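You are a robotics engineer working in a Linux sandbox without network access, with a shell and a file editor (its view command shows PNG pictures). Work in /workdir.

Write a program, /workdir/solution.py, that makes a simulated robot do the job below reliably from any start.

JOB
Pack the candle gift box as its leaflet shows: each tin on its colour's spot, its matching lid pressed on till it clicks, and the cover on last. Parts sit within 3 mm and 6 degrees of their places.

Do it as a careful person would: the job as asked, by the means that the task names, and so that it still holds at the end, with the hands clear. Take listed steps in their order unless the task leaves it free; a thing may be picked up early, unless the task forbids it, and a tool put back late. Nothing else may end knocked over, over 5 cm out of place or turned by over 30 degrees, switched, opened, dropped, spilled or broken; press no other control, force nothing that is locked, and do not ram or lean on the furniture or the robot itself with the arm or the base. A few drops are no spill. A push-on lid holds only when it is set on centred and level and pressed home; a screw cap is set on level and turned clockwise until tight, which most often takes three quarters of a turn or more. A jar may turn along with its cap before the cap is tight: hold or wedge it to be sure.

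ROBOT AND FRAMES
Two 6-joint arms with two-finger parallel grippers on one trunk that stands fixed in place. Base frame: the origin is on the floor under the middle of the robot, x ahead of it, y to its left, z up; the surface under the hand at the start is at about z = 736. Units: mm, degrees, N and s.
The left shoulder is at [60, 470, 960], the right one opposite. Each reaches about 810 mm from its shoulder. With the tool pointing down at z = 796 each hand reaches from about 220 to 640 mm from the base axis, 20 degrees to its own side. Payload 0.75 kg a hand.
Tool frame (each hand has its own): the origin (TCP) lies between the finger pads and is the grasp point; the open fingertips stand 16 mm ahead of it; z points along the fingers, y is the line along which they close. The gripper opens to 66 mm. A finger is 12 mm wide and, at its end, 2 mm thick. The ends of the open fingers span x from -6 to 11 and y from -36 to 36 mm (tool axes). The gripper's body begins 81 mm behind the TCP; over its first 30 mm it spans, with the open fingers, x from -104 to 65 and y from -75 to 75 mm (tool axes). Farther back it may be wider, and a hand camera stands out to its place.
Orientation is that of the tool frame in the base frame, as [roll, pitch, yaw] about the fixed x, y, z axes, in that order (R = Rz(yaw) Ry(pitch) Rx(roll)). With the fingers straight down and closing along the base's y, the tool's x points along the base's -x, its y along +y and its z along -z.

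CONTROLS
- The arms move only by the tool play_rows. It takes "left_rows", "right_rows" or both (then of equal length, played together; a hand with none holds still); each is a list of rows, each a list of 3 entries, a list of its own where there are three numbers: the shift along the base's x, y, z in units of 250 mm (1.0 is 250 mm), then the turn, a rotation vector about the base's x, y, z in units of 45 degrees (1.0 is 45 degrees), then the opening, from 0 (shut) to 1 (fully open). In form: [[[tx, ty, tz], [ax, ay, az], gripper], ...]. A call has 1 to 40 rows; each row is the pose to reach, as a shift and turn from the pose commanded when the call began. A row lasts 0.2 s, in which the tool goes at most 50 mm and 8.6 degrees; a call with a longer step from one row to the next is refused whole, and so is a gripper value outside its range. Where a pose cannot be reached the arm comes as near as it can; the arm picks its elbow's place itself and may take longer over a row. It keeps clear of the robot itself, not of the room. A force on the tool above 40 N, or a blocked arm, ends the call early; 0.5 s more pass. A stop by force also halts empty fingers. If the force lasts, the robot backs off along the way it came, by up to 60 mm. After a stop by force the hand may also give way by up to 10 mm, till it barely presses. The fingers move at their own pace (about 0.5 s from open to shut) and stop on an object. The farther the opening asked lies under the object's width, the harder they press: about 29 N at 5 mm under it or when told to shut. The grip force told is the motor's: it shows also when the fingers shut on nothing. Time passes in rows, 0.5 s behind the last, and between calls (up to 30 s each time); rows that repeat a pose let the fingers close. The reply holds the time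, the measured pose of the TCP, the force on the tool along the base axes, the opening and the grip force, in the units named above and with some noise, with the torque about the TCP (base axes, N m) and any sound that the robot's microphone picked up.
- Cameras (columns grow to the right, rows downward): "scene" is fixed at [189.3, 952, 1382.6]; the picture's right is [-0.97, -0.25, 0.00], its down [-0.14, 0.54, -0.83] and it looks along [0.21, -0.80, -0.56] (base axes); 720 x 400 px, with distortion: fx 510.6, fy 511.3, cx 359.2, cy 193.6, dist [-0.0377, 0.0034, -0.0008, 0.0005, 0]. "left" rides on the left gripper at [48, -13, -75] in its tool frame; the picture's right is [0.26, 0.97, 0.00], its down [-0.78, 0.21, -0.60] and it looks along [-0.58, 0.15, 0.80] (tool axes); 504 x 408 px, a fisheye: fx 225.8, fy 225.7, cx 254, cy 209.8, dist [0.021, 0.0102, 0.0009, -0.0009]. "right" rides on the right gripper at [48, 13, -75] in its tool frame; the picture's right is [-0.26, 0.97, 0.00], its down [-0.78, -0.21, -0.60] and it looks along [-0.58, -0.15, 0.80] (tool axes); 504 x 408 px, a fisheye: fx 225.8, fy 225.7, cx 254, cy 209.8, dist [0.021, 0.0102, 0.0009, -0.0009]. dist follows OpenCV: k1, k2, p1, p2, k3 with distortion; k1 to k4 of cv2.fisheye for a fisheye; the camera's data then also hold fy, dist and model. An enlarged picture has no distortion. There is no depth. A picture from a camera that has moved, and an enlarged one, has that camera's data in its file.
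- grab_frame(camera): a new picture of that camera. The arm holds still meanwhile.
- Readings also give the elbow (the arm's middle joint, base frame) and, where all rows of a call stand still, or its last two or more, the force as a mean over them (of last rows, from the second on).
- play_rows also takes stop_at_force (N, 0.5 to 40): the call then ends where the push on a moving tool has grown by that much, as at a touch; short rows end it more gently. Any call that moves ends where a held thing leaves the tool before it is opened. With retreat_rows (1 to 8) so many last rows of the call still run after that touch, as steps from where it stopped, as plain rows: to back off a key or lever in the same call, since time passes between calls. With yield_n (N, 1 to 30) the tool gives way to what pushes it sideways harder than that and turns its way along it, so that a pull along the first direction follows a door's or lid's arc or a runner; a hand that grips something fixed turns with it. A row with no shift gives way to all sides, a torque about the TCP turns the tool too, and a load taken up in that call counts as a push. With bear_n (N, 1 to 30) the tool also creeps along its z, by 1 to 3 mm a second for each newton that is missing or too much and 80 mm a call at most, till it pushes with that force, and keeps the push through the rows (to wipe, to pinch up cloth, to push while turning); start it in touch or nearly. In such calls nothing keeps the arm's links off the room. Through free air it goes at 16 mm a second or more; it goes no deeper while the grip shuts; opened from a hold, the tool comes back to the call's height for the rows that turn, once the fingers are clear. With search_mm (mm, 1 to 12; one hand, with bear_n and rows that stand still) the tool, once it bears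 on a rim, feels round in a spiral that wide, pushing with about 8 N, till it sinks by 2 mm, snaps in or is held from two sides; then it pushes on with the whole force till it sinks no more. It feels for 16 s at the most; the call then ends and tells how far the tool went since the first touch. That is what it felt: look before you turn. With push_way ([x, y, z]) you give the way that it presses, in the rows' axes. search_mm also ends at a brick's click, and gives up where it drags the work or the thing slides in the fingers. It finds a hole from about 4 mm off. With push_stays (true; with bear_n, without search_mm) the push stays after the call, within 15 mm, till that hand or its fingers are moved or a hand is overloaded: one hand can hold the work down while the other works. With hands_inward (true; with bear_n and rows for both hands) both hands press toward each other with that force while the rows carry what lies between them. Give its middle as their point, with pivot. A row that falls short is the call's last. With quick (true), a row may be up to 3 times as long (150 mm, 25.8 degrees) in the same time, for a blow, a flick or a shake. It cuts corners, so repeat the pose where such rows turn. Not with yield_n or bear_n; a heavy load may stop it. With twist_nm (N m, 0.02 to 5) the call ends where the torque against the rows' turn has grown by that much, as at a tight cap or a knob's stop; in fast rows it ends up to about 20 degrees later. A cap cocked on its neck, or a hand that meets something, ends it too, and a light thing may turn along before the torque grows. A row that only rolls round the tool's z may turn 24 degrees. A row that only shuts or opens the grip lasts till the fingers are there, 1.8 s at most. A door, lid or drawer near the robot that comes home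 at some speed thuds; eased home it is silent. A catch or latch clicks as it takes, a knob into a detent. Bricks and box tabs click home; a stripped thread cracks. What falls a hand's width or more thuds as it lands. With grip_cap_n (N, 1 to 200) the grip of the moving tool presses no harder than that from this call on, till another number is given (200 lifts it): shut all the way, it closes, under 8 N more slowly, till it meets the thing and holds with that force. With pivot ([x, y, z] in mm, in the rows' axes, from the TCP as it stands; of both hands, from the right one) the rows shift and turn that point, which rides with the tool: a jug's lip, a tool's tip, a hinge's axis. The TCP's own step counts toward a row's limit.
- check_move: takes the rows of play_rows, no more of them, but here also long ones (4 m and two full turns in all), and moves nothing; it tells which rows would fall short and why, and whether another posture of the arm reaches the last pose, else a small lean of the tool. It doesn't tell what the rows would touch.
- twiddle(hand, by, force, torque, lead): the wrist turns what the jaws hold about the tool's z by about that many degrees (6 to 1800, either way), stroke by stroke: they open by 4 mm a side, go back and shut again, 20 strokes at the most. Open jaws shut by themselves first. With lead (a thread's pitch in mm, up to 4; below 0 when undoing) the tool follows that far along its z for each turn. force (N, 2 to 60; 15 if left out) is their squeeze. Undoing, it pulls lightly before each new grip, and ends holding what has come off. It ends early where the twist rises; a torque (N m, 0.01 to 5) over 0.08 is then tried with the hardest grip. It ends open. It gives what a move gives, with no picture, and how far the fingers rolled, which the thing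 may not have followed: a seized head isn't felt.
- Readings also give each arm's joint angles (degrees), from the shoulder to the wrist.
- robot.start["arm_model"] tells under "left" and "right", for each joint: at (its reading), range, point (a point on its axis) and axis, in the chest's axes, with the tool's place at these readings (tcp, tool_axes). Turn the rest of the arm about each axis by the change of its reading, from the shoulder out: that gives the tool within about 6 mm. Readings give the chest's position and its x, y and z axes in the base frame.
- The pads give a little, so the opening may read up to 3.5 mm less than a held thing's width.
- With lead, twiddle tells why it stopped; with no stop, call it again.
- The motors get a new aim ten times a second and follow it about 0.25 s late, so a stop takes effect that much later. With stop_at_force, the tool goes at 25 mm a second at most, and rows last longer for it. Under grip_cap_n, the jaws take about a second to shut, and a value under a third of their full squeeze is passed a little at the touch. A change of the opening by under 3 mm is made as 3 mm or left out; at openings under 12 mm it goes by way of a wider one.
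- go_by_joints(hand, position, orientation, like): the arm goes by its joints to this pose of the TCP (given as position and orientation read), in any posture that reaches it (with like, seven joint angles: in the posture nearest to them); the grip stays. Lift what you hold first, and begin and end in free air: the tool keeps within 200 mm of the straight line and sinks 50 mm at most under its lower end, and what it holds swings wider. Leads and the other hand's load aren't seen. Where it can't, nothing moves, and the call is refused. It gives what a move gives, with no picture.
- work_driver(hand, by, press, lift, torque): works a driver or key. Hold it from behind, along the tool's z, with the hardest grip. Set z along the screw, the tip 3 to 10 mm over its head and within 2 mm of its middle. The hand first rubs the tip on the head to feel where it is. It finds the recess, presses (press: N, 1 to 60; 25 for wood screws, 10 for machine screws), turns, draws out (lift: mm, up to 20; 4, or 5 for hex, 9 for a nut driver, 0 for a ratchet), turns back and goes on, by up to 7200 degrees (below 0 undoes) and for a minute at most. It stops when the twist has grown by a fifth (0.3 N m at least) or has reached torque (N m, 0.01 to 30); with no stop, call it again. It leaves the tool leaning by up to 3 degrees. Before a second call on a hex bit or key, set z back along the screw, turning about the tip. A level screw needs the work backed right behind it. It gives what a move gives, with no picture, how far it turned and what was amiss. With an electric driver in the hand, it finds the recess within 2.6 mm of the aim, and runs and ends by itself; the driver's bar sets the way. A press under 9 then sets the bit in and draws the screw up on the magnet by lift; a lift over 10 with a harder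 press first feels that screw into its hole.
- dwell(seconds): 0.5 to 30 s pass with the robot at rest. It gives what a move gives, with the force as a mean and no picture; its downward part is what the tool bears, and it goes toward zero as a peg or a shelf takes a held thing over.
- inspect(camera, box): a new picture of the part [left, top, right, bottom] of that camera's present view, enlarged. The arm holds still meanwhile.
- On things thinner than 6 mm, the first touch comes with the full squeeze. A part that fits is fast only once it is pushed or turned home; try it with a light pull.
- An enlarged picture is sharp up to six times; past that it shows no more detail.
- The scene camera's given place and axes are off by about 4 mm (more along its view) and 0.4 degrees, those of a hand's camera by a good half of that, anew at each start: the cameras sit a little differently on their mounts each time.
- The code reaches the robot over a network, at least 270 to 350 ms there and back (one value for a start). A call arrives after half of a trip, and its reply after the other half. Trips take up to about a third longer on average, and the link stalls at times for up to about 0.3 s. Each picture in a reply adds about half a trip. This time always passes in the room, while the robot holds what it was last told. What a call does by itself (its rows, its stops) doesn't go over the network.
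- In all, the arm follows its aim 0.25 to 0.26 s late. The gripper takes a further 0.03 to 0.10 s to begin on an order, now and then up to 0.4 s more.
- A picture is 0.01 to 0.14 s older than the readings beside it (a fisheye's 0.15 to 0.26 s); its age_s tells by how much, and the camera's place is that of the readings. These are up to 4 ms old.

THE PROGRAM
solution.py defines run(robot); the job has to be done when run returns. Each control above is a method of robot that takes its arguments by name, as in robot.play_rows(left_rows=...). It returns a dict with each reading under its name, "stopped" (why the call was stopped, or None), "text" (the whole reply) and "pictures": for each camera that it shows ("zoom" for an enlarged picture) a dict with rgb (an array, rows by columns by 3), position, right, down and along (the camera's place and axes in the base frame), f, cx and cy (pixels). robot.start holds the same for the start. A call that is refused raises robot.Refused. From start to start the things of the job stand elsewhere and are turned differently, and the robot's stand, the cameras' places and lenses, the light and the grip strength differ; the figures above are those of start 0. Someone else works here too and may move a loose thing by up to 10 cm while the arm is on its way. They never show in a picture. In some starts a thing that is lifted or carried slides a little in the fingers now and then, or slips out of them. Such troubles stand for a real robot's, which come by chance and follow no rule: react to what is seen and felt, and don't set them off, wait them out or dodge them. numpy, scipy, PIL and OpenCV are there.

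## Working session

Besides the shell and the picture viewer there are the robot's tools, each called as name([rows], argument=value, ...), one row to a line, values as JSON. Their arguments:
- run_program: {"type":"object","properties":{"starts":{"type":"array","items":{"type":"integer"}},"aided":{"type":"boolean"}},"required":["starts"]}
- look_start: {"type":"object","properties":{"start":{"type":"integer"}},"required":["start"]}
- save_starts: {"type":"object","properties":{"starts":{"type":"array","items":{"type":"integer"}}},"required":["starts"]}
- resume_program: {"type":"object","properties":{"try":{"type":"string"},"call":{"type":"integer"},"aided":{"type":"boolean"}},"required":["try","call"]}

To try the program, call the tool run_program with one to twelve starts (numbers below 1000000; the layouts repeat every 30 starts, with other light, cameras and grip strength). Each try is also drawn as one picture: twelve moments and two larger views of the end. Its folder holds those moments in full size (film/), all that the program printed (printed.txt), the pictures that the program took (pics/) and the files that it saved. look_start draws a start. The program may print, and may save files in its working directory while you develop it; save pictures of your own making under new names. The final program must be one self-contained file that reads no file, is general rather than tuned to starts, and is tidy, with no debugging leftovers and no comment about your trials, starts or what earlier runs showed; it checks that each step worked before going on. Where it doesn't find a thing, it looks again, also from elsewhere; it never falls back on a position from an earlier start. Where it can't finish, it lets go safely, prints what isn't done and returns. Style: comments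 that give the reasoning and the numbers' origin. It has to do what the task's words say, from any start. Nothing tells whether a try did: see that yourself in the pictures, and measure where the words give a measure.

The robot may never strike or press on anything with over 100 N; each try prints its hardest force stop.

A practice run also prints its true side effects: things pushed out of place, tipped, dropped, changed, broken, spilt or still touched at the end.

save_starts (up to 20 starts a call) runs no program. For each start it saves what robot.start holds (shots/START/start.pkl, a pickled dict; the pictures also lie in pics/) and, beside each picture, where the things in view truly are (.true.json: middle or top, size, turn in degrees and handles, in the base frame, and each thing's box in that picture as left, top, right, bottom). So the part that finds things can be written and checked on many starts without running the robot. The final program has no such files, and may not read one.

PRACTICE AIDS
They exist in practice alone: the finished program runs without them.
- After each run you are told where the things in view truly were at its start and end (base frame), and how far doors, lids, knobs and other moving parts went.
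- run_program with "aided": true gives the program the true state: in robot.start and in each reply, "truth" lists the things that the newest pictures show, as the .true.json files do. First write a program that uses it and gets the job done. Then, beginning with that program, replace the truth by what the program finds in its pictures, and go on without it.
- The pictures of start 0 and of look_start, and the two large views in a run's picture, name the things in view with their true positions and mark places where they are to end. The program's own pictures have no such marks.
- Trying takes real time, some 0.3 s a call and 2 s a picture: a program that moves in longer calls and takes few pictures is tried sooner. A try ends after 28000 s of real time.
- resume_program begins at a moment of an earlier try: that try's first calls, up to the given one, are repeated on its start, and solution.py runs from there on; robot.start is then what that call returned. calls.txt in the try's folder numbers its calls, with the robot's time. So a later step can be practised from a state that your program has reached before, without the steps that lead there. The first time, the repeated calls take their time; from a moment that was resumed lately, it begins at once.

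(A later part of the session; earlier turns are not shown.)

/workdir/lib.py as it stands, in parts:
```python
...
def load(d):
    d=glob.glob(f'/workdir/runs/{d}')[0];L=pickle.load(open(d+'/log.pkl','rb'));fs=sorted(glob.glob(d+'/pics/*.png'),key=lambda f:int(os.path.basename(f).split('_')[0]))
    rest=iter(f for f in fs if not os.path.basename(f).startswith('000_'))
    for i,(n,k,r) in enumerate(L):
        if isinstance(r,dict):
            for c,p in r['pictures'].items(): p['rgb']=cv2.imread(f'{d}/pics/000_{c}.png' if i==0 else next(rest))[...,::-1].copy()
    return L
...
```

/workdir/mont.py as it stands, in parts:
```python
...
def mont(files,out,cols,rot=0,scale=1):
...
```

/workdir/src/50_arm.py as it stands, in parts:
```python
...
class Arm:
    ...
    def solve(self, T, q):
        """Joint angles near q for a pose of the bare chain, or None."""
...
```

run_program(starts=[60,70,72,74,75,78], aided=true)

```text
start 60: the program ran to its end; ended at 1368 s after 720 calls; force stops 0; side effects: none; picture: runs/023_start60/film.png
truly, at the start (base frame, mm): teal gift box middle [539.0, 181.0, 753.0], turned -95.0 degrees; long divider middle [421.0, 411.0, 756.0], turned -88.0 degrees; short divider middle [385.0, 410.0, 756.0], turned -88.0 degrees; short divider middle [349.0, 408.0, 756.0], turned -88.0 degrees; purple candle tin middle [611.0, -94.0, 758.0], turned -132.0 degrees; pink candle tin middle [437.0, -169.0, 758.0], turned -105.0 degrees; yellow candle tin middle [617.0, -186.0, 758.0], turned -102.0 degrees; green candle tin middle [514.0, -87.0, 758.0], turned -93.0 degrees; blue candle tin middle [572.0, -10.0, 758.0], turned -75.0 degrees; orange candle tin middle [523.0, -174.0, 758.0], turned -47.0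 degrees; long matchbox middle [369.0, 190.0, 758.0], turned -94.0 degrees; teal box cover middle [564.0, 423.0, 765.0], turned -92.0 degrees; purple tin lid middle [356.0, -8.0, 744.0], turned -87.0 degrees; pink tin lid middle [431.0, -72.0, 744.0], turned -94.0 degrees; yellow tin lid middle [359.0, -168.0, 744.0], turned -85.0 degrees; green tin lid middle [383.0, 85.0, 744.0], turned -95.0 degrees
truly, at the end (base frame, mm): teal gift box middle [539.0, 179.0, 753.0], turned -95.0 degrees; long divider middle [540.0, 192.0, 754.0], turned -95.0 degrees; short divider middle [537.0, 162.0, 754.0], turned -5.0 degrees; short divider middle [542.0, 223.0, 754.0], turned -5.0 degrees; purple candle tin middle [575.0, 251.0, 761.0], turned -91.0 degrees; pink candle tin middle [570.0, 189.0, 761.0], turned -80.0 degrees; yellow candle tin middle [565.0, 129.0, 761.0], turned -76.0 degrees; green candle tin middle [515.0, 254.0, 761.0], turned -96.0 degrees; blue candle tin middle [510.0, 195.0, 761.0], turned -79.0 degrees; orange candle tin middle [504.0, 134.0, 761.0], turned -21.0 degrees; long matchbox middle [531.0, 88.0, 761.0], turned -5.0 degrees; teal box cover middle [344.0, -2.0, 765.0], turned -95.0 degrees; purple tin lid middle [575.0, 251.0, 777.0], turned -61.0 degrees; pink tin lid middle [570.0, 189.0, 777.0], turned -85.0 degrees; yellow tin lid middle [565.0, 129.0, 777.0], turned -45.0 degrees; green tin lid middle [515.0, 254.0, 777.0], turned -101.0 degrees
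Setback: the pink tin is not where it was
TRUE 16 [('green tin', (1.4, 0)), ('cover', (1.4, 0)), ('green lid', (1.4, 0))] tilt 0
{'BLOCKED': 0, 'CENTRE': 0, 'FIND': 6, 'REFIT': 1, 'DRAW': 0}
Not done: cover
TRUE 15 [('green tin', (1.4, 0)), ('green lid', (1.4, 0)), ('purple tin', (1.1, 0))] tilt 0
{'BLOCKED': 0, 'CENTRE': 0, 'FIND': 6, 'REFIT': 1, 'DRAW': 0}

start 70: the program ran to its end; ended at 253 s after 124 calls; force stops 0; side effects: none; picture: runs/023_start70/film.png
truly, at the start (base frame, mm): teal gift box middle [563.0, -393.0, 760.0], turned -130.0 degrees; long divider middle [659.0, -158.0, 762.0], turned -127.0 degrees; short divider middle [630.0, -136.0, 762.0], turned -127.0 degrees; short divider middle [601.0, -114.0, 762.0], turned -127.0 degrees; purple candle tin middle [475.0, -696.0, 764.0], turned -156.0 degrees; pink candle tin middle [278.0, -625.0, 764.0], turned -155.0 degrees; yellow candle tin middle [403.0, -745.0, 764.0], turned -145.0 degrees; green candle tin middle [394.0, -610.0, 764.0], turned -134.0 degrees; blue candle tin middle [477.0, -579.0, 764.0], turned -95.0 degrees; orange candle tin middle [341.0, -681.0, 764.0], turned -87.0 degrees; long matchbox middle [473.0, -257.0, 764.0], turned -143.0 degrees; teal box cover middle [750.0, -245.0, 772.0], turned -132.0 degrees; purple tin lid middle [333.0, -456.0, 750.0], turned -131.0 degrees; pink tin lid middle [336.0, -568.0, 750.0], turned -131.0 degrees; yellow tin lid middle [215.0, -573.0, 750.0], turned -129.0 degrees; green tin lid middle [413.0, -374.0, 750.0], turned -155.0 degrees
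truly, at the end (base frame, mm): teal gift box middle [563.0, -393.0, 760.0], turned -130.0 degrees; long divider middle [659.0, -158.0, 762.0], turned -127.0 degrees; short divider middle [630.0, -136.0, 762.0], turned -127.0 degrees; short divider middle [601.0, -114.0, 762.0], turned -127.0 degrees; purple candle tin middle [475.0, -696.0, 764.0], turned -156.0 degrees; pink candle tin middle [278.0, -625.0, 764.0], turned -155.0 degrees; yellow candle tin middle [403.0, -745.0, 764.0], turned -145.0 degrees; green candle tin middle [394.0, -610.0, 764.0], turned -134.0 degrees; blue candle tin middle [477.0, -579.0, 764.0], turned -95.0 degrees; orange candle tin middle [341.0, -681.0, 764.0], turned -87.0 degrees; long matchbox middle [473.0, -257.0, 764.0], turned -143.0 degrees; teal box cover middle [750.0, -245.0, 772.0], turned -132.0 degrees; purple tin lid middle [333.0, -456.0, 750.0], turned -131.0 degrees; pink tin lid middle [336.0, -568.0, 750.0], turned -131.0 degrees; yellow tin lid middle [215.0, -573.0, 750.0], turned -129.0 degrees; green tin lid middle [413.0, -374.0, 750.0], turned -155.0 degrees
Setback: the leaflet is nowhere to be seen
Setback: the leaflet is nowhere to be seen
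Setback: the leaflet is nowhere to be seen
Setback: the leaflet is nowhere to be seen
Setback: the leaflet is nowhere to be seen
Setback: the leaflet is nowhere to be seen
Setback: the leaflet is nowhere to be seen
Setback: the leaflet is nowhere to be seen
Setback: the leaflet is nowhere to be seen
Setback: the leaflet is nowhere to be seen
Setback: the leaflet is nowhere to be seen
Setback: the leaflet is nowhere to be seen
Not done: long divider, first short divider, second short divider, orange tin, blue tin, green tin, yellow tin, pink tin, purple tin, orange lid, blue lid, green lid, yellow lid, pink lid, purple lid, matchbox, cover
TRUE 13 [('pink tin', (387.4, 0)), ('purple tin', (375.5, 0)), ('yellow lid', (364.5, 0))] tilt 0
{'BLOCKED': 0, 'CENTRE': 0, 'FIND': 12, 'REFIT': 0, 'DRAW': 0}

start 72: the program ran to its end; ended at 1752 s after 864 calls; force stops 0; side effects: none; picture: runs/023_start72/film.png
truly, at the start (base frame, mm): teal gift box middle [566.0, -2.0, 749.0], turned -90.0 degrees; long divider middle [438.0, 202.0, 751.0], turned -93.0 degrees; short divider middle [402.0, 203.0, 751.0], turned -93.0 degrees; short divider middle [366.0, 205.0, 751.0], turned -93.0 degrees; purple candle tin middle [701.0, -275.0, 753.0], turned -116.0 degrees; pink candle tin middle [493.0, -355.0, 753.0], turned -117.0 degrees; yellow candle tin middle [758.0, -363.0, 753.0], turned -92.0 degrees; green candle tin middle [590.0, -275.0, 753.0], turned -85.0 degrees; blue candle tin middle [591.0, -179.0, 753.0], turned -59.0 degrees; orange candle tin middle [594.0, -356.0, 753.0], turned -44.0 degrees; long matchbox middle [444.0, 8.0, 753.0], turned -106.0 degrees; teal box cover middle [546.0, 235.0, 761.0], turned -90.0 degrees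; purple tin lid middle [398.0, -190.0, 739.0], turned -86.0 degrees; pink tin lid middle [515.0, -260.0, 739.0], turned -90.0 degrees; yellow tin lid middle [415.0, -360.0, 739.0], turned -92.0 degrees; green tin lid middle [442.0, -100.0, 739.0], turned -92.0 degrees
truly, at the end (base frame, mm): teal gift box middle [546.0, -28.0, 749.0], turned -89.0 degrees; long divider middle [545.0, -15.0, 749.0], turned -89.0 degrees; short divider middle [546.0, -44.0, 749.0], turned 1.0 degrees; short divider middle [545.0, 15.0, 749.0], turned 1.0 degrees; purple candle tin middle [575.0, 47.0, 756.0], turned -61.0 degrees; pink candle tin middle [574.0, -15.0, 756.0], turned -108.0 degrees; yellow candle tin middle [577.0, -74.0, 756.0], turned -83.0 degrees; green candle tin middle [515.0, 45.0, 756.0], turned -24.0 degrees; blue candle tin middle [515.0, -14.0, 756.0], turned -28.0 degrees; orange candle tin middle [516.0, -76.0, 756.0], turned 0.0 degrees; long matchbox middle [547.0, -119.0, 756.0], turned -178.0 degrees; teal box cover middle [546.0, 235.0, 761.0], turned -90.0 degrees; purple tin lid middle [575.0, 47.0, 773.0], turned -40.0 degrees; pink tin lid middle [574.0, -15.0, 773.0], turned -95.0 degrees; yellow tin lid middle [577.0, -74.0, 773.0], turned -47.0 degrees; green tin lid middle [515.0, 45.0, 773.0], turned -52.0 degrees
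Setback: no arm can bring the cover to its place
Setback: no arm can bring the cover to its place
Setback: no arm can bring the cover to its place
Setback: no arm can bring the cover to its place
Setback: no arm can bring the cover to its place
Setback: no arm can bring the cover to its place
Setback: no arm can bring the cover to its place
Setback: no arm can bring the cover to its place
Setback: no arm can bring the cover to its place
Setback: no arm can bring the cover to its place
Setback: no arm can bring the cover to its place
Setback: no arm can bring the cover to its place
Not done: cover
TRUE 16 [('cover', (263.4, 0)), ('blue lid', (174.9, 0)), ('pink lid', (2.5, 0))] tilt 0
{'BLOCKED': 1, 'CENTRE': 2, 'FIND': 27, 'REFIT': 4, 'DRAW': 1}

start 74: the program ran to its end; ended at 1270 s after 673 calls; force stops 0; side effects: none; picture: runs/023_start74/film.png
truly, at the start (base frame, mm): teal gift box middle [470.0, 218.0, 759.0], turned -84.0 degrees; long divider middle [339.0, 445.0, 761.0], turned -75.0 degrees; short divider middle [305.0, 436.0, 761.0], turned -75.0 degrees; short divider middle [270.0, 427.0, 761.0], turned -75.0 degrees; purple candle tin middle [586.0, -29.0, 763.0], turned -126.0 degrees; pink candle tin middle [410.0, -133.0, 763.0], turned -111.0 degrees; yellow candle tin middle [582.0, -116.0, 763.0], turned -75.0 degrees; green candle tin middle [490.0, -38.0, 763.0], turned -72.0 degrees; blue candle tin middle [501.0, 53.0, 763.0], turned -58.0 degrees; orange candle tin middle [500.0, -121.0, 763.0], turned -38.0 degrees; long matchbox middle [324.0, 234.0, 763.0], turned -55.0 degrees; teal box cover middle [446.0, 475.0, 771.0], turned -83.0 degrees; purple tin lid middle [300.0, 16.0, 749.0], turned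 -75.0 degrees; pink tin lid middle [404.0, -39.0, 749.0], turned -75.0 degrees; yellow tin lid middle [325.0, -146.0, 749.0], turned -89.0 degrees; green tin lid middle [334.0, 100.0, 749.0], turned -81.0 degrees
truly, at the end (base frame, mm): teal gift box middle [471.0, 219.0, 759.0], turned -84.0 degrees; long divider middle [469.0, 232.0, 759.0], turned -84.0 degrees; short divider middle [473.0, 201.0, 759.0], turned 6.0 degrees; short divider middle [465.0, 262.0, 759.0], turned 6.0 degrees; purple candle tin middle [492.0, 295.0, 766.0], turned -83.0 degrees; pink candle tin middle [499.0, 235.0, 766.0], turned -60.0 degrees; yellow candle tin middle [506.0, 175.0, 766.0], turned -38.0 degrees; green candle tin middle [432.0, 288.0, 766.0], turned -33.0 degrees; blue candle tin middle [439.0, 230.0, 766.0], turned -51.0 degrees; orange candle tin middle [444.0, 168.0, 766.0], turned 2.0 degrees; long matchbox middle [480.0, 129.0, 766.0], turned 6.0 degrees; teal box cover middle [300.0, 0.0, 771.0], turned -84.0 degrees; purple tin lid middle [492.0, 295.0, 783.0], turned -53.0 degrees; pink tin lid middle [499.0, 235.0, 783.0], turned -54.0 degrees; yellow tin lid middle [506.0, 175.0, 783.0], turned -4.0 degrees; green tin lid middle [432.0, 288.0, 783.0], turned -76.0 degrees
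TRUE 15 [('orange tin', (2.1, 0)), ('green lid', (2.1, 0)), ('green tin', (1.9, 0))] tilt 0
{'BLOCKED': 1, 'CENTRE': 0, 'FIND': 2, 'REFIT': 2, 'DRAW': 0}
Not done: cover
TRUE 14 [('orange tin', (2.1, 0)), ('green lid', (2.1, 0)), ('green tin', (1.9, 0))] tilt 0
{'BLOCKED': 1, 'CENTRE': 0, 'FIND': 2, 'REFIT': 2, 'DRAW': 0}

start 75: the program ran to its end; ended at 1316 s after 709 calls; force stops 0; side effects: none; picture: runs/023_start75/film.png
truly, at the start (base frame, mm): teal gift box middle [429.0, 200.0, 749.0], turned -89.0 degrees; long divider middle [331.0, 433.0, 752.0], turned -84.0 degrees; short divider middle [295.0, 429.0, 752.0], turned -84.0 degrees; short divider middle [259.0, 425.0, 752.0], turned -84.0 degrees; purple candle tin middle [579.0, -45.0, 754.0], turned -126.0 degrees; pink candle tin middle [416.0, -138.0, 754.0], turned -107.0 degrees; yellow candle tin middle [586.0, -136.0, 754.0], turned -92.0 degrees; green candle tin middle [495.0, -50.0, 754.0], turned -75.0 degrees; blue candle tin middle [511.0, 44.0, 754.0], turned -49.0 degrees; orange candle tin middle [501.0, -134.0, 754.0], turned -41.0 degrees; long matchbox middle [321.0, 248.0, 754.0], turned -84.0 degrees; teal box cover middle [472.0, 448.0, 761.0], turned -85.0 degrees; purple tin lid middle [331.0, 31.0, 740.0], turned -89.0 degrees; pink tin lid middle [409.0, -53.0, 740.0], turned -88.0 degrees; yellow tin lid middle [338.0, -143.0, 740.0], turned -92.0 degrees; green tin lid middle [288.0, 143.0, 740.0], turned -86.0 degrees
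truly, at the end (base frame, mm): teal gift box middle [431.0, 199.0, 749.0], turned -89.0 degrees; long divider middle [431.0, 212.0, 750.0], turned -89.0 degrees; short divider middle [431.0, 182.0, 750.0], turned 1.0 degrees; short divider middle [431.0, 242.0, 750.0], turned 1.0 degrees; purple candle tin middle [461.0, 272.0, 757.0], turned -111.0 degrees; pink candle tin middle [462.0, 212.0, 757.0], turned -89.0 degrees; yellow candle tin middle [462.0, 152.0, 757.0], turned -58.0 degrees; blue candle tin middle [402.0, 212.0, 757.0], turned -48.0 degrees; orange candle tin middle [401.0, 151.0, 757.0], turned 0.0 degrees; long matchbox middle [432.0, 107.0, 757.0], turned 0.0 degrees; teal box cover middle [318.0, -56.0, 761.0], turned 91.0 degrees; purple tin lid middle [461.0, 272.0, 773.0], turned -71.0 degrees; pink tin lid middle [462.0, 212.0, 773.0], turned -72.0 degrees; yellow tin lid middle [462.0, 152.0, 773.0], turned -12.0 degrees; green tin lid middle [400.0, 273.0, 773.0], turned -48.0 degrees; blue tin lid middle [402.0, 212.0, 773.0], turned -73.0 degrees
Setback: stopped in row 7 (left hand): the held thing left the tool
TRUE 15 [('purple tin', (1.8, 0)), ('purple lid', (1.8, 0)), ('blue tin', (1.5, 0))] tilt 0
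{'BLOCKED': 1, 'CENTRE': 0, 'FIND': 2, 'REFIT': 2, 'DRAW': 0}
Not done: cover
TRUE 14 [('purple tin', (1.8, 0)), ('purple lid', (1.8, 0)), ('blue tin', (1.5, 0))] tilt 0
{'BLOCKED': 1, 'CENTRE': 0, 'FIND': 2, 'REFIT': 2, 'DRAW': 0}

start 78: the program ran to its end; ended at 1468 s after 769 calls; force stops 0; side effects: none; picture: runs/023_start78/film.png
truly, at the start (base frame, mm): teal gift box middle [510.0, 138.0, 755.0], turned -103.0 degrees; long divider middle [448.0, 389.0, 757.0], turned -97.0 degrees; short divider middle [413.0, 394.0, 757.0], turned -97.0 degrees; short divider middle [377.0, 398.0, 757.0], turned -97.0 degrees; purple candle tin middle [631.0, -150.0, 759.0], turned -114.0 degrees; pink candle tin middle [389.0, -203.0, 759.0], turned -119.0 degrees; yellow candle tin middle [556.0, -219.0, 759.0], turned -102.0 degrees; green candle tin middle [490.0, -122.0, 759.0], turned -95.0 degrees; blue candle tin middle [507.0, -38.0, 759.0], turned -64.0 degrees; orange candle tin middle [472.0, -211.0, 759.0], turned -51.0 degrees; long matchbox middle [331.0, 172.0, 759.0], turned -74.0 degrees; teal box cover middle [546.0, 383.0, 767.0], turned -96.0 degrees; purple tin lid middle [329.0, -21.0, 745.0], turned -120.0 degrees; pink tin lid middle [418.0, -121.0, 745.0], turned -93.0 degrees; yellow tin lid middle [298.0, -197.0, 745.0], turned -109.0 degrees; green tin lid middle [333.0, 64.0, 745.0], turned -100.0 degrees
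truly, at the end (base frame, mm): teal gift box middle [510.0, 137.0, 755.0], turned -103.0 degrees; long divider middle [514.0, 151.0, 755.0], turned -103.0 degrees; short divider middle [507.0, 121.0, 755.0], turned -13.0 degrees; short divider middle [520.0, 180.0, 755.0], turned -13.0 degrees; purple candle tin middle [556.0, 203.0, 762.0], turned -97.0 degrees; pink candle tin middle [542.0, 144.0, 762.0], turned -87.0 degrees; yellow candle tin middle [530.0, 86.0, 762.0], turned -70.0 degrees; green candle tin middle [497.0, 216.0, 762.0], turned -63.0 degrees; blue candle tin middle [483.0, 159.0, 762.0], turned -62.0 degrees; orange candle tin middle [469.0, 98.0, 762.0], turned -18.0 degrees; long matchbox middle [490.0, 49.0, 762.0], turned -13.0 degrees; teal box cover middle [305.0, -2.0, 767.0], turned -103.0 degrees; purple tin lid middle [556.0, 203.0, 779.0], turned -101.0 degrees; pink tin lid middle [542.0, 144.0, 779.0], turned -75.0 degrees; yellow tin lid middle [530.0, 86.0, 779.0], turned -78.0 degrees; green tin lid middle [497.0, 216.0, 779.0], turned -113.0 degrees
TRUE 15 [('yellow lid', (2.2, 0)), ('blue tin', (2.1, 0)), ('yellow tin', (1.9, 0))] tilt 0
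{'BLOCKED': 0, 'CENTRE': 0, 'FIND': 5, 'REFIT': 0, 'DRAW': 0}
Not done: cover
TRUE 14 [('yellow lid', (2.2, 0)), ('blue tin', (2.1, 0)), ('yellow tin', (1.9, 0))] tilt 0
{'BLOCKED': 0, 'CENTRE': 0, 'FIND': 5, 'REFIT': 0, 'DRAW': 0}
```

```bash
cd /workdir; python - <<'EOF'
import json,glob
for n in range(20):
    tr={}
    for f in glob.glob(f'shots/{n}/pics/*.true.json'):
        x=json.load(open(f));x=x['things'] if isinstance(x,dict) else x
        for t in x: tr[t['name']]=t
    c=json.load(open(f'shots/{n}/pics/000_scene.json'))
    import pickle;s=pickle.load(open(f'shots/{n}/start.pkl','rb'))
    print(n,*[(k[-5:],[round(v) for v in tr[k]['centre'][:2]],round(tr[k]['yaw'])) for k in('teal gift box',) if k in tr],[round(v) for v in s['pictures']['scene']['position']],[round(v,2) for v in s['pictures']['scene']['along']],[round(v) for v in s['left_position']],[round(v) for v in s['right_position']])
EOF
python -c "
import cv2;from mont import mont
mont([cv2.imread(f'shots/10/pics/000_{c}.png')[...,::-1].copy() for c in('scene','left','right')],'tmp/v.png',3,scale=.9)"
```

```text
0 ('t box', [539, 181], -95) [189, 952, 1383] [np.float64(0.21), np.float64(-0.8), np.float64(-0.56)] [379, 175, 972] [336, -108, 1024]
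1 ('t box', [499, 121], -93) [-19, -93, 2131] [np.float64(0.3), np.float64(0.11), np.float64(-0.95)] [376, 181, 975] [326, -135, 985]
2 ('t box', [459, 147], -94) [140, 38, 1826] [np.float64(0.16), np.float64(0.02), np.float64(-0.99)] [360, 214, 1047] [337, -101, 999]
3 ('t box', [522, 144], -100) [141, 892, 1396] [np.float64(0.27), np.float64(-0.78), np.float64(-0.57)] [327, 136, 1034] [332, -120, 1034]
4 ('t box', [442, 198], -102) [35, 911, 1413] [np.float64(0.28), np.float64(-0.71), np.float64(-0.65)] [398, 260, 1004] [344, -71, 986]
5 ('t box', [539, 166], -89) [170, 829, 1531] [np.float64(0.29), np.float64(-0.65), np.float64(-0.7)] [364, 205, 1040] [267, -111, 1061]
6 ('t box', [501, 179], -93) [106, 931, 1420] [np.float64(0.29), np.float64(-0.77), np.float64(-0.57)] [266, 118, 1084] [332, -118, 1036]
7 ('t box', [510, 176], -86) [-141, 1025, 1668] [np.float64(0.37), np.float64(-0.69), np.float64(-0.62)] [351, 227, 1067] [278, -76, 1071]
8 ('t box', [440, 207], -84) [78, 952, 1408] [np.float64(0.26), np.float64(-0.77), np.float64(-0.59)] [442, 338, 1033] [334, -113, 1002]
9 ('t box', [455, 134], -89) [-399, -614, 2228] [np.float64(0.48), np.float64(0.37), np.float64(-0.79)] [387, 154, 954] [325, -136, 1001]
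10 ('t box', [471, 208], -85) [-169, 1154, 1527] [np.float64(0.39), np.float64(-0.74), np.float64(-0.55)] [377, 267, 1057] [280, -68, 1035]
11 ('t box', [552, 143], -87) [206, 839, 1486] [np.float64(0.3), np.float64(-0.7), np.float64(-0.65)] [313, 166, 1065] [333, -113, 1018]
12 ('t box', [463, 197], -90) [-288, 1068, 1615] [np.float64(0.46), np.float64(-0.68), np.float64(-0.57)] [389, 284, 1015] [335, -109, 1041]
13 ('t box', [553, 140], -101) [87, 734, 1529] [np.float64(0.44), np.float64(-0.58), np.float64(-0.68)] [319, 154, 1038] [326, -135, 1021]
14 ('t box', [470, 218], -84) [-41, 608, 1667] [np.float64(0.36), np.float64(-0.46), np.float64(-0.81)] [422, 335, 1003] [335, -107, 1031]
15 ('t box', [429, 200], -89) [86, 249, 1810] [np.float64(0.31), np.float64(-0.05), np.float64(-0.95)] [410, 260, 998] [342, -84, 979]
16 ('t box', [460, 185], -91) [61, 888, 1427] [np.float64(0.36), np.float64(-0.71), np.float64(-0.6)] [348, 231, 1050] [276, -83, 1045]
17 ('t box', [564, -6], -80) [233, -1250, 1149] [np.float64(0.25), np.float64(0.94), np.float64(-0.24)] [346, 71, 1022] [431, -366, 1019]
18 ('t box', [510, 138], -103) [73, 726, 1525] [np.float64(0.43), np.float64(-0.59), np.float64(-0.69)] [265, 117, 1070] [333, -116, 1042]
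19 ('t box', [500, 192], -90) [-676, 1705, 2081] [np.float64(0.46), np.float64(-0.71), np.float64(-0.54)] [319, 155, 1028] [328, -131, 1035]
```

View /workdir/tmp/v.png

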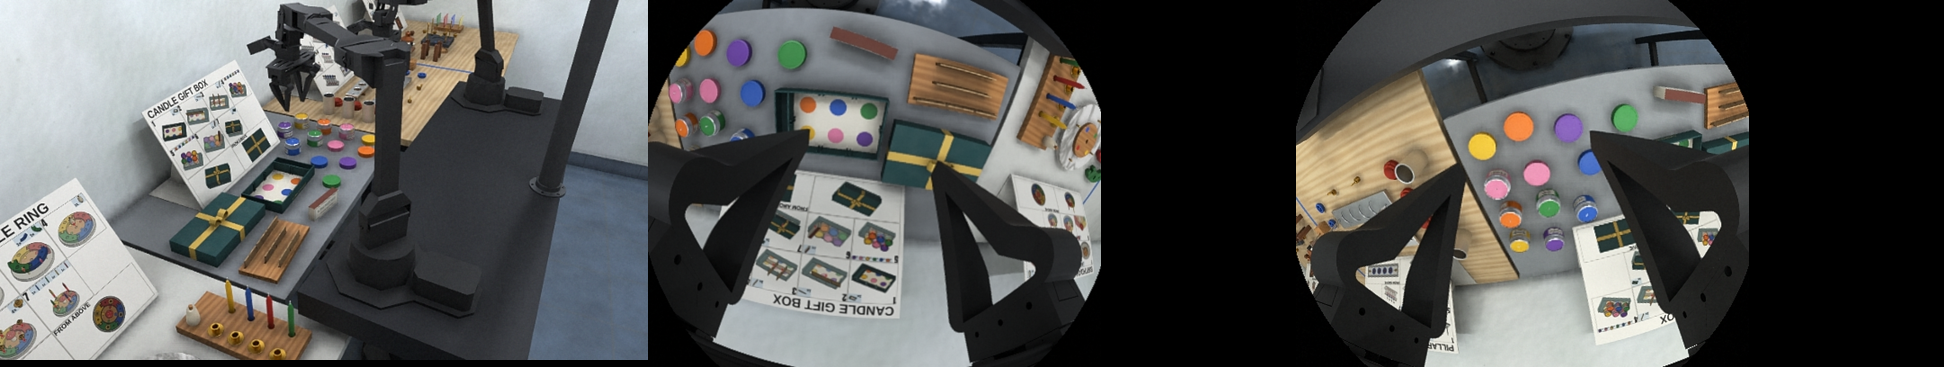

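save_starts(starts=[70,72,40,42,100,102,130,132,160,162,190,192,90,91,92,93,94,95,96,97])

```text
shots/70: start.pkl, pics/000_scene.true.json, pics/000_right.true.json, pics/000_left.true.json
shots/72: start.pkl, pics/000_scene.true.json, pics/000_right.true.json, pics/000_left.true.json
shots/40: start.pkl, pics/000_scene.true.json, pics/000_right.true.json, pics/000_left.true.json
shots/42: start.pkl, pics/000_scene.true.json, pics/000_right.true.json, pics/000_left.true.json
shots/100: start.pkl, pics/000_scene.true.json, pics/000_right.true.json, pics/000_left.true.json
shots/102: start.pkl, pics/000_scene.true.json, pics/000_right.true.json, pics/000_left.true.json
shots/130: start.pkl, pics/000_scene.true.json, pics/000_right.true.json, pics/000_left.true.json
shots/132: start.pkl, pics/000_scene.true.json, pics/000_right.true.json, pics/000_left.true.json
shots/160: start.pkl, pics/000_scene.true.json, pics/000_right.true.json, pics/000_left.true.json
shots/162: start.pkl, pics/000_scene.true.json, pics/000_right.true.json, pics/000_left.true.json
shots/190: start.pkl, pics/000_scene.true.json, pics/000_right.true.json, pics/000_left.true.json
shots/192: start.pkl, pics/000_scene.true.json, pics/000_right.true.json, pics/000_left.true.json
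shots/90: start.pkl, pics/000_scene.true.json, pics/000_right.true.json, pics/000_left.true.json
shots/91: start.pkl, pics/000_scene.true.json, pics/000_right.true.json, pics/000_left.true.json
shots/92: start.pkl, pics/000_scene.true.json, pics/000_right.true.json, pics/000_left.true.json
shots/93: start.pkl, pics/000_scene.true.json, pics/000_right.true.json, pics/000_left.true.json
shots/94: start.pkl, pics/000_scene.true.json, pics/000_right.true.json, pics/000_left.true.json
shots/95: start.pkl, pics/000_scene.true.json, pics/000_right.true.json, pics/000_left.true.json
shots/96: start.pkl, pics/000_scene.true.json, pics/000_right.true.json, pics/000_left.true.json
shots/97: start.pkl, pics/000_scene.true.json, pics/000_right.true.json, pics/000_left.true.json
```

```bash
cd /workdir; cat > st.py <<'EOF'
import json,glob,os,pickle,numpy as np
def truth(n):
    tr={}
    for f in glob.glob(f'shots/{n}/pics/*.true.json'):
        x=json.load(open(f));x=x['things'] if isinstance(x,dict) else x
        for t in x: tr[t['name']]=t
    return tr
if __name__=='__main__':
    N=sorted(int(d) for d in os.listdir('shots') if d.isdigit());k=0
    for n in N:
        b=truth(n).get('teal gift box');s=pickle.load(open(f'shots/{n}/start.pkl','rb'))
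        if not b or b['centre'][1]<100 or b['centre'][1]>240 or abs(b['yaw']+92)>14 or not 410<b['centre'][0]<570:
            k+=1;print(n,n%30,b and ([round(v) for v in b['centre'][:2]],round(b['yaw'])),[round(v) for v in s['left_position']],[round(v) for v in s['right_position']])
    print(k,'of',len(N))
EOF
python st.py
```

```text
17 17 ([564, -6], -80) [346, 71, 1022] [431, -366, 1019]
70 10 ([563, -393], -130) [285, -36, 952] [347, -371, 1014]
72 12 ([566, -2], -90) [285, 50, 1051] [432, -348, 1027]
100 10 ([517, -217], -130) [188, 472, 914] [187, -468, 913]
130 10 ([563, -393], -130) [283, -47, 952] [349, -442, 1071]
132 12 ([566, -2], -90) [349, 56, 1034] [412, -312, 974]
6 of 40
```

save_starts(starts=[98,99,101,103,104,105,106,107,108,109,120,121,122,123,124,125,126,127,128,129])

```text
shots/98: start.pkl, pics/000_scene.true.json, pics/000_right.true.json, pics/000_left.true.json
shots/99: start.pkl, pics/000_scene.true.json, pics/000_right.true.json, pics/000_left.true.json
shots/101: start.pkl, pics/000_scene.true.json, pics/000_right.true.json, pics/000_left.true.json
shots/103: start.pkl, pics/000_scene.true.json, pics/000_right.true.json, pics/000_left.true.json
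shots/104: start.pkl, pics/000_scene.true.json, pics/000_right.true.json, pics/000_left.true.json
shots/105: start.pkl, pics/000_scene.true.json, pics/000_right.true.json, pics/000_left.true.json
shots/106: start.pkl, pics/000_scene.true.json, pics/000_right.true.json, pics/000_left.true.json
shots/107: start.pkl, pics/000_scene.true.json, pics/000_right.true.json, pics/000_left.true.json
shots/108: start.pkl, pics/000_scene.true.json, pics/000_right.true.json, pics/000_left.true.json
shots/109: start.pkl, pics/000_scene.true.json, pics/000_right.true.json, pics/000_left.true.json
shots/120: start.pkl, pics/000_scene.true.json, pics/000_right.true.json, pics/000_left.true.json
shots/121: start.pkl, pics/000_scene.true.json, pics/000_right.true.json, pics/000_left.true.json
shots/122: start.pkl, pics/000_scene.true.json, pics/000_right.true.json, pics/000_left.true.json
shots/123: start.pkl, pics/000_scene.true.json, pics/000_right.true.json, pics/000_left.true.json
shots/124: start.pkl, pics/000_scene.true.json, pics/000_right.true.json, pics/000_left.true.json
shots/125: start.pkl, pics/000_scene.true.json, pics/000_right.true.json, pics/000_left.true.json
shots/126: start.pkl, pics/000_scene.true.json, pics/000_right.true.json, pics/000_left.true.json
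shots/127: start.pkl, pics/000_scene.true.json, pics/000_right.true.json, pics/000_left.true.json
shots/128: start.pkl, pics/000_scene.true.json, pics/000_right.true.json, pics/000_left.true.json
shots/129: start.pkl, pics/000_scene.true.json, pics/000_right.true.json, pics/000_left.true.json
```

save_starts(starts=[131,133,134,135,136,137,138,139,150,151,152,153,154,155,156,157,158,159,161,163])

```text
shots/131: start.pkl, pics/000_scene.true.json, pics/000_right.true.json, pics/000_left.true.json
shots/133: start.pkl, pics/000_scene.true.json, pics/000_right.true.json, pics/000_left.true.json
shots/134: start.pkl, pics/000_scene.true.json, pics/000_right.true.json, pics/000_left.true.json
shots/135: start.pkl, pics/000_scene.true.json, pics/000_right.true.json, pics/000_left.true.json
shots/136: start.pkl, pics/000_scene.true.json, pics/000_right.true.json, pics/000_left.true.json
shots/137: start.pkl, pics/000_scene.true.json, pics/000_right.true.json, pics/000_left.true.json
shots/138: start.pkl, pics/000_scene.true.json, pics/000_right.true.json, pics/000_left.true.json
shots/139: start.pkl, pics/000_scene.true.json, pics/000_right.true.json, pics/000_left.true.json
shots/150: start.pkl, pics/000_scene.true.json, pics/000_right.true.json, pics/000_left.true.json
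shots/151: start.pkl, pics/000_scene.true.json, pics/000_right.true.json, pics/000_left.true.json
shots/152: start.pkl, pics/000_scene.true.json, pics/000_right.true.json, pics/000_left.true.json
shots/153: start.pkl, pics/000_scene.true.json, pics/000_right.true.json, pics/000_left.true.json
shots/154: start.pkl, pics/000_scene.true.json, pics/000_right.true.json, pics/000_left.true.json
shots/155: start.pkl, pics/000_scene.true.json, pics/000_right.true.json, pics/000_left.true.json
shots/156: start.pkl, pics/000_scene.true.json, pics/000_right.true.json, pics/000_left.true.json
shots/157: start.pkl, pics/000_scene.true.json, pics/000_right.true.json, pics/000_left.true.json
shots/158: start.pkl, pics/000_scene.true.json, pics/000_right.true.json, pics/000_left.true.json
shots/159: start.pkl, pics/000_scene.true.json, pics/000_right.true.json, pics/000_left.true.json
shots/161: start.pkl, pics/000_scene.true.json, pics/000_right.true.json, pics/000_left.true.json
shots/163: start.pkl, pics/000_scene.true.json, pics/000_right.true.json, pics/000_left.true.json
```

save_starts(starts=[164,165,166,167,168,169,197,227,257,220,250,280,310,340,370,222,252,282,312,342])

```text
shots/164: start.pkl, pics/000_scene.true.json, pics/000_right.true.json, pics/000_left.true.json
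shots/165: start.pkl, pics/000_scene.true.json, pics/000_right.true.json, pics/000_left.true.json
shots/166: start.pkl, pics/000_scene.true.json, pics/000_right.true.json, pics/000_left.true.json
shots/167: start.pkl, pics/000_scene.true.json, pics/000_right.true.json, pics/000_left.true.json
shots/168: start.pkl, pics/000_scene.true.json, pics/000_right.true.json, pics/000_left.true.json
shots/169: start.pkl, pics/000_scene.true.json, pics/000_right.true.json, pics/000_left.true.json
shots/197: start.pkl, pics/000_scene.true.json, pics/000_right.true.json, pics/000_left.true.json
shots/227: start.pkl, pics/000_scene.true.json, pics/000_right.true.json, pics/000_left.true.json
shots/257: start.pkl, pics/000_scene.true.json, pics/000_right.true.json, pics/000_left.true.json
shots/220: start.pkl, pics/000_scene.true.json, pics/000_right.true.json, pics/000_left.true.json
shots/250: start.pkl, pics/000_scene.true.json, pics/000_right.true.json, pics/000_left.true.json
shots/280: start.pkl, pics/000_scene.true.json, pics/000_right.true.json, pics/000_left.true.json
shots/310: start.pkl, pics/000_scene.true.json, pics/000_right.true.json, pics/000_left.true.json
shots/340: start.pkl, pics/000_scene.true.json, pics/000_right.true.json, pics/000_left.true.json
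shots/370: start.pkl, pics/000_scene.true.json, pics/000_right.true.json, pics/000_left.true.json
shots/222: start.pkl, pics/000_scene.true.json, pics/000_right.true.json, pics/000_left.true.json
shots/252: start.pkl, pics/000_scene.true.json, pics/000_right.true.json, pics/000_left.true.json
shots/282: start.pkl, pics/000_scene.true.json, pics/000_right.true.json, pics/000_left.true.json
shots/312: start.pkl, pics/000_scene.true.json, pics/000_right.true.json, pics/000_left.true.json
shots/342: start.pkl, pics/000_scene.true.json, pics/000_right.true.json, pics/000_left.true.json
```

```bash
cd /workdir && python st.py; python -c "
import cv2;from mont import mont
mont([cv2.imread(f'shots/{n}/pics/000_{c}.png')[...,::-1].copy() for n in(70,100) for c in('scene','left','right')],'tmp/v.png',3,scale=.9)"
```

```text
17 17 ([564, -6], -80) [346, 71, 1022] [431, -366, 1019]
70 10 ([563, -393], -130) [285, -36, 952] [347, -371, 1014]
72 12 ([566, -2], -90) [285, 50, 1051] [432, -348, 1027]
100 10 ([517, -217], -130) [188, 472, 914] [187, -468, 913]
109 19 ([286, 844], -45) [365, 445, 1009] [350, -1, 957]
121 1 ([594, 16], -93) [282, 65, 1048] [300, -189, 1082]
130 10 ([563, -393], -130) [283, -47, 952] [349, -442, 1071]
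132 12 ([566, -2], -90) [349, 56, 1034] [412, -312, 974]
137 17 ([564, -6], -80) [349, 53, 996] [377, -319, 1043]
220 10 ([563, -393], -130) [352, -10, 955] [375, -459, 1002]
227 17 ([564, -6], -80) [341, 90, 984] [420, -274, 1036]
257 17 ([564, -6], -80) [341, 93, 1028] [332, -254, 1048]
12 of 100
```

View /workdir/tmp/v.png

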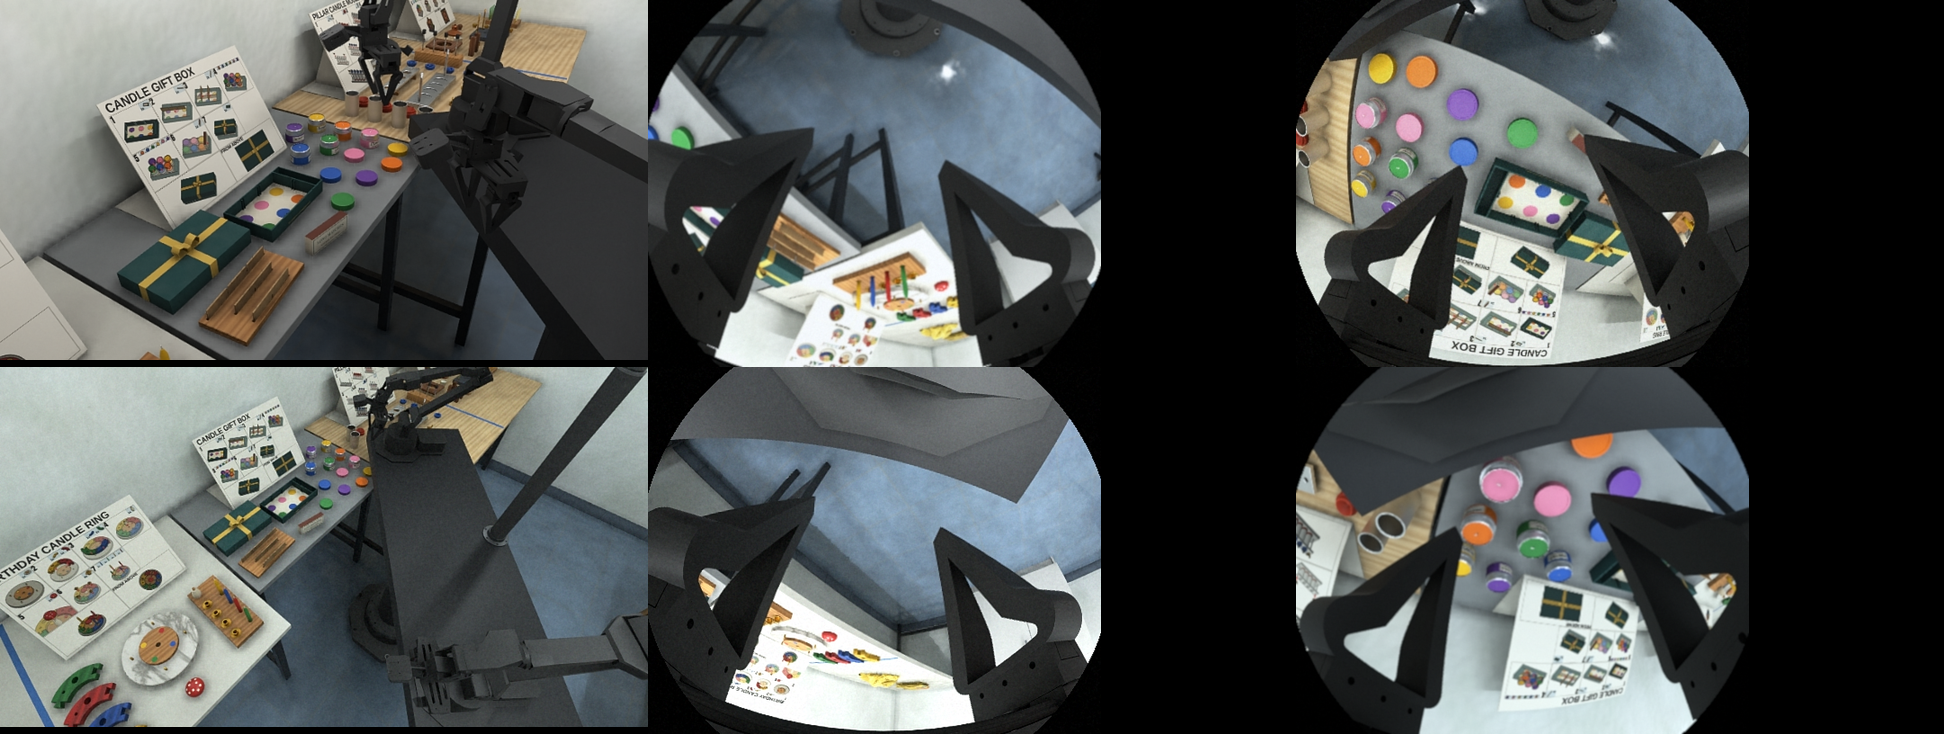

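```bash
cd /workdir; python - <<'EOF'
import pickle,numpy as np
s=pickle.load(open('shots/109/start.pkl','rb'));m=s['arm_model']['left']
for k in m: print(k,np.round(m[k],2).tolist())
print([k for k in s if not k.startswith(('left','right'))])
from st import truth
for n in(109,100,121): print(n,{k.replace('candle ','').replace('tin lid','lid'):[round(v) for v in t['centre'][:2]] for k,t in truth(n).items() if any(w in k for w in('tin','teal','match','divid'))})
EOF
grep -h FOUND runs/023_start70/notes.txt | cut -c1-250 | head -8; python -c "
import cv2;from mont import mont
mont([cv2.imread(f'shots/{n}/pics/000_{c}.png')[...,::-1].copy() for n in(109,) for c in('scene','left','right')],'tmp/v.png',3,scale=.9)"
```

```text
at [4.75, -8.3, 0.0, 109.17, -0.08, 80.29, 4.54]
range [[-175.0, 175.0], [-104.0, 70.0], [0.0, 0.0], [2.0, 178.0], [-175.0, 175.0], [-105.0, 126.0], [-175.0, 175.0]]
point [[60.0, 470.0, -48.0], [60.0, 470.0, 0.0], [60.0, 470.0, 0.0], [75.6, 468.7, 305.5], [271.3, 452.4, 267.7], [369.2, 444.3, 248.9], [367.1, 444.6, 144.2]]
axis [[0.0, 0.0, -1.0], [0.08, 1.0, 0.0], [0.0, 0.0, 0.0], [0.08, 1.0, 0.0], [-0.98, 0.08, 0.19], [0.08, 1.0, 0.0], [0.02, -0.0, 1.0]]
[0 0s] FOUND [('box', (354, 0.84))]
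[0 0s] FOUND [('orange lid', (46, 0.95)), ('blue lid', (40, 1.0)), ('green lid', (38, 1.0)), ('yellow lid', (41, 0.90)), ('pink lid', (43, 1.0)), ('purple lid', (37, 1.0)), ('green tin', (31, 0.70))]
[3 11s] FOUND [('cover', (126, 0.96)), ('matchbox', (71, 0.97))]
[7 21s] FOUND [('rack', (131, 0.96))]Traceback (most recent call last):
  File "<stdin>", line 3, in <module>
    return _wrapfunc(a, 'round', decimals=decimals, out=out)
    return _wrapit(obj, method, *args, **kwds)
    result = getattr(arr, method)(*args, **kwds)
numpy._core._exceptions._UFuncOutputCastingError: Cannot cast ufunc 'multiply' output from dtype('float64') to dtype('bool') with casting rule 'same_kind'
```

View /workdir/tmp/v.png

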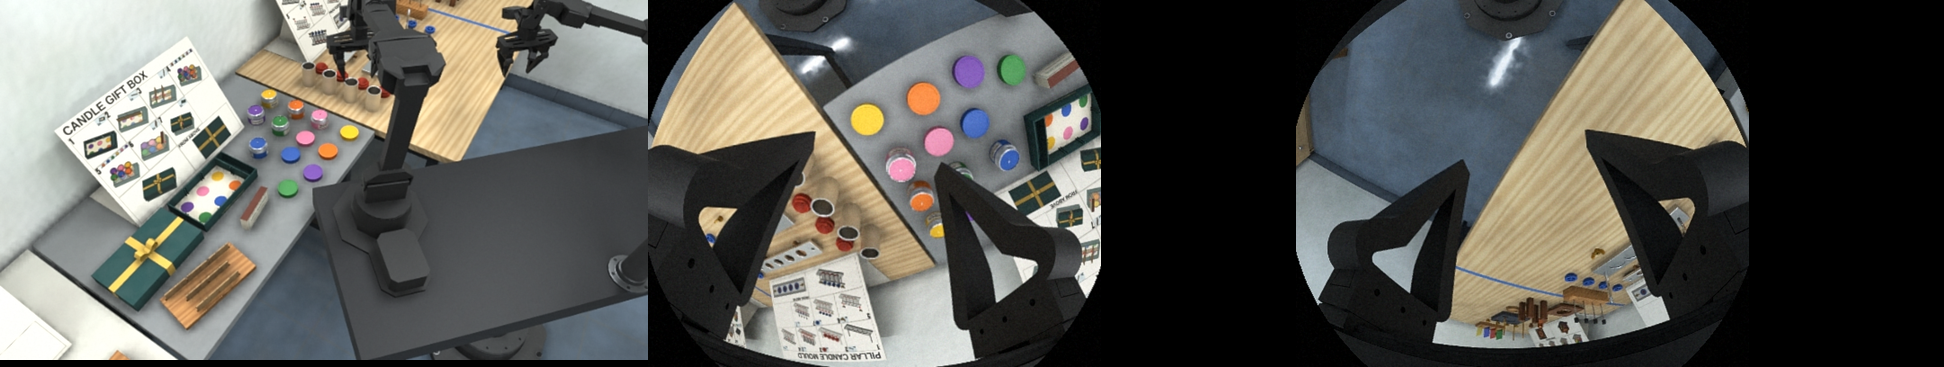

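```bash
cd /workdir && python - <<'EOF'
import pickle,numpy as np,cv2
def ray(n,px):
    p=pickle.load(open(f'shots/{n}/start.pkl','rb'))['pictures']['scene']
    K=np.array([[p['f'],0,p['cx']],[0,p['fy'],p['cy']],[0,0,1]]);u=cv2.undistortPoints(np.array([[px]],float)/.9,K,np.array(p['dist']))[0,0]
    d=np.c_[p['right'],p['down'],p['along']]@np.r_[u,1];return np.array(p['position']),d/np.linalg.norm(d)
def tri(*R):
    A=sum(np.eye(3)-np.outer(d,d) for o,d in R);b=sum((np.eye(3)-np.outer(d,d))@o for o,d in R);x=np.linalg.solve(A,b);return x.round(),[round(np.linalg.norm(np.cross(x-o,d))) for o,d in R]
print(tri(ray(109,(313,187)),ray(10,(298,262))))
s=pickle.load(open('shots/109/start.pkl','rb'));print({k:v for k,v in s['arm_model']['left'].items() if k not in('at','range','point','axis','tool_axes')},s['pictures']['scene'].get('model'))
from st import truth
for n in(109,100,121): print(n,{k.replace('candle ','').replace('tin lid','lid'):[round(v) for v in t['centre'][:2]] for k,t in truth(n).items() if any(w in k for w in('tin','teal','match','divid'))},truth(n)['teal gift box']['foot_top_z'])
EOF
grep -l check_move old/* 2>/dev/null | head -3; grep -h -B2 -A6 check_move old/* 2>/dev/null | head -30
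```

```text
(array([158., 606., 898.]), [21, 21])
{'slides': [False, False, False, False, False, False, False], 'tcp': [365.3, 444.9, 49.2]} radial
109 {'teal gift box': [286, 844], 'long divider': [54, 897], 'short divider': [-5, 857], 'purple tin': [539, 697], 'pink tin': [476, 515], 'yellow tin': [604, 646], 'green tin': [475, 634], 'blue tin': [402, 709], 'orange tin': [535, 575], 'long matchbox': [199, 746], 'teal box cover': [120, 1006], 'purple lid': [288, 578], 'pink lid': [420, 571], 'yellow lid': [413, 440], 'green lid': [251, 654]} [749.0, 782.0]
100 {'teal gift box': [517, -217], 'long divider': [613, 19], 'short divider': [555, 62], 'purple tin': [430, -520], 'pink tin': [232, -449], 'yellow tin': [358, -569], 'green tin': [348, -434], 'blue tin': [432, -403], 'orange tin': [295, -505], 'long matchbox': [427, -81], 'teal box cover': [704, -68], 'purple lid': [288, -280], 'pink lid': [291, -392], 'yellow lid': [169, -397], 'green lid': [367, -197]} [742.0, 775.0]
121 {'teal gift box': [594, 16], 'long divider': [500, 274], 'short divider': [429, 284], 'purple tin': [712, -238], 'pink tin': [491, -311], 'yellow tin': [711, -332], 'green tin': [600, -231], 'blue tin': [603, -149], 'orange tin': [579, -323], 'long matchbox': [478, 86], 'teal box cover': [609, 271], 'purple lid': [398, -125], 'pink lid': [496, -218], 'yellow lid': [399, -293], 'green lid': [481, -36]} [743.0, 776.0]
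```

```bash
cd /workdir && cat > solution.py <<'EOF'
import numpy as np,re
def run(robot):
    p0=np.array(robot.start['left_position'])+(0,0,8)
    def chk(pts,yaw):
        rows=[[((np.array(p)-p0)/250).tolist(),[0,0,yaw/45],1.0] for p in pts]
        return robot.check_move(left_rows=rows)['text']
    for name,pts,yaw in [('y',[(0,y,790) for y in range(860,560,-10)],90),('x',[(x,200,790) for x in range(400,100,-10)],0),('z',[(100,200,z) for z in range(1000,700,-10)],-90),('d',[(150+d,600+d,790) for d in range(200,-100,-10)],45)]:
        print(name,chk(pts,yaw)[:330])
EOF
```

```text
(no output)
```

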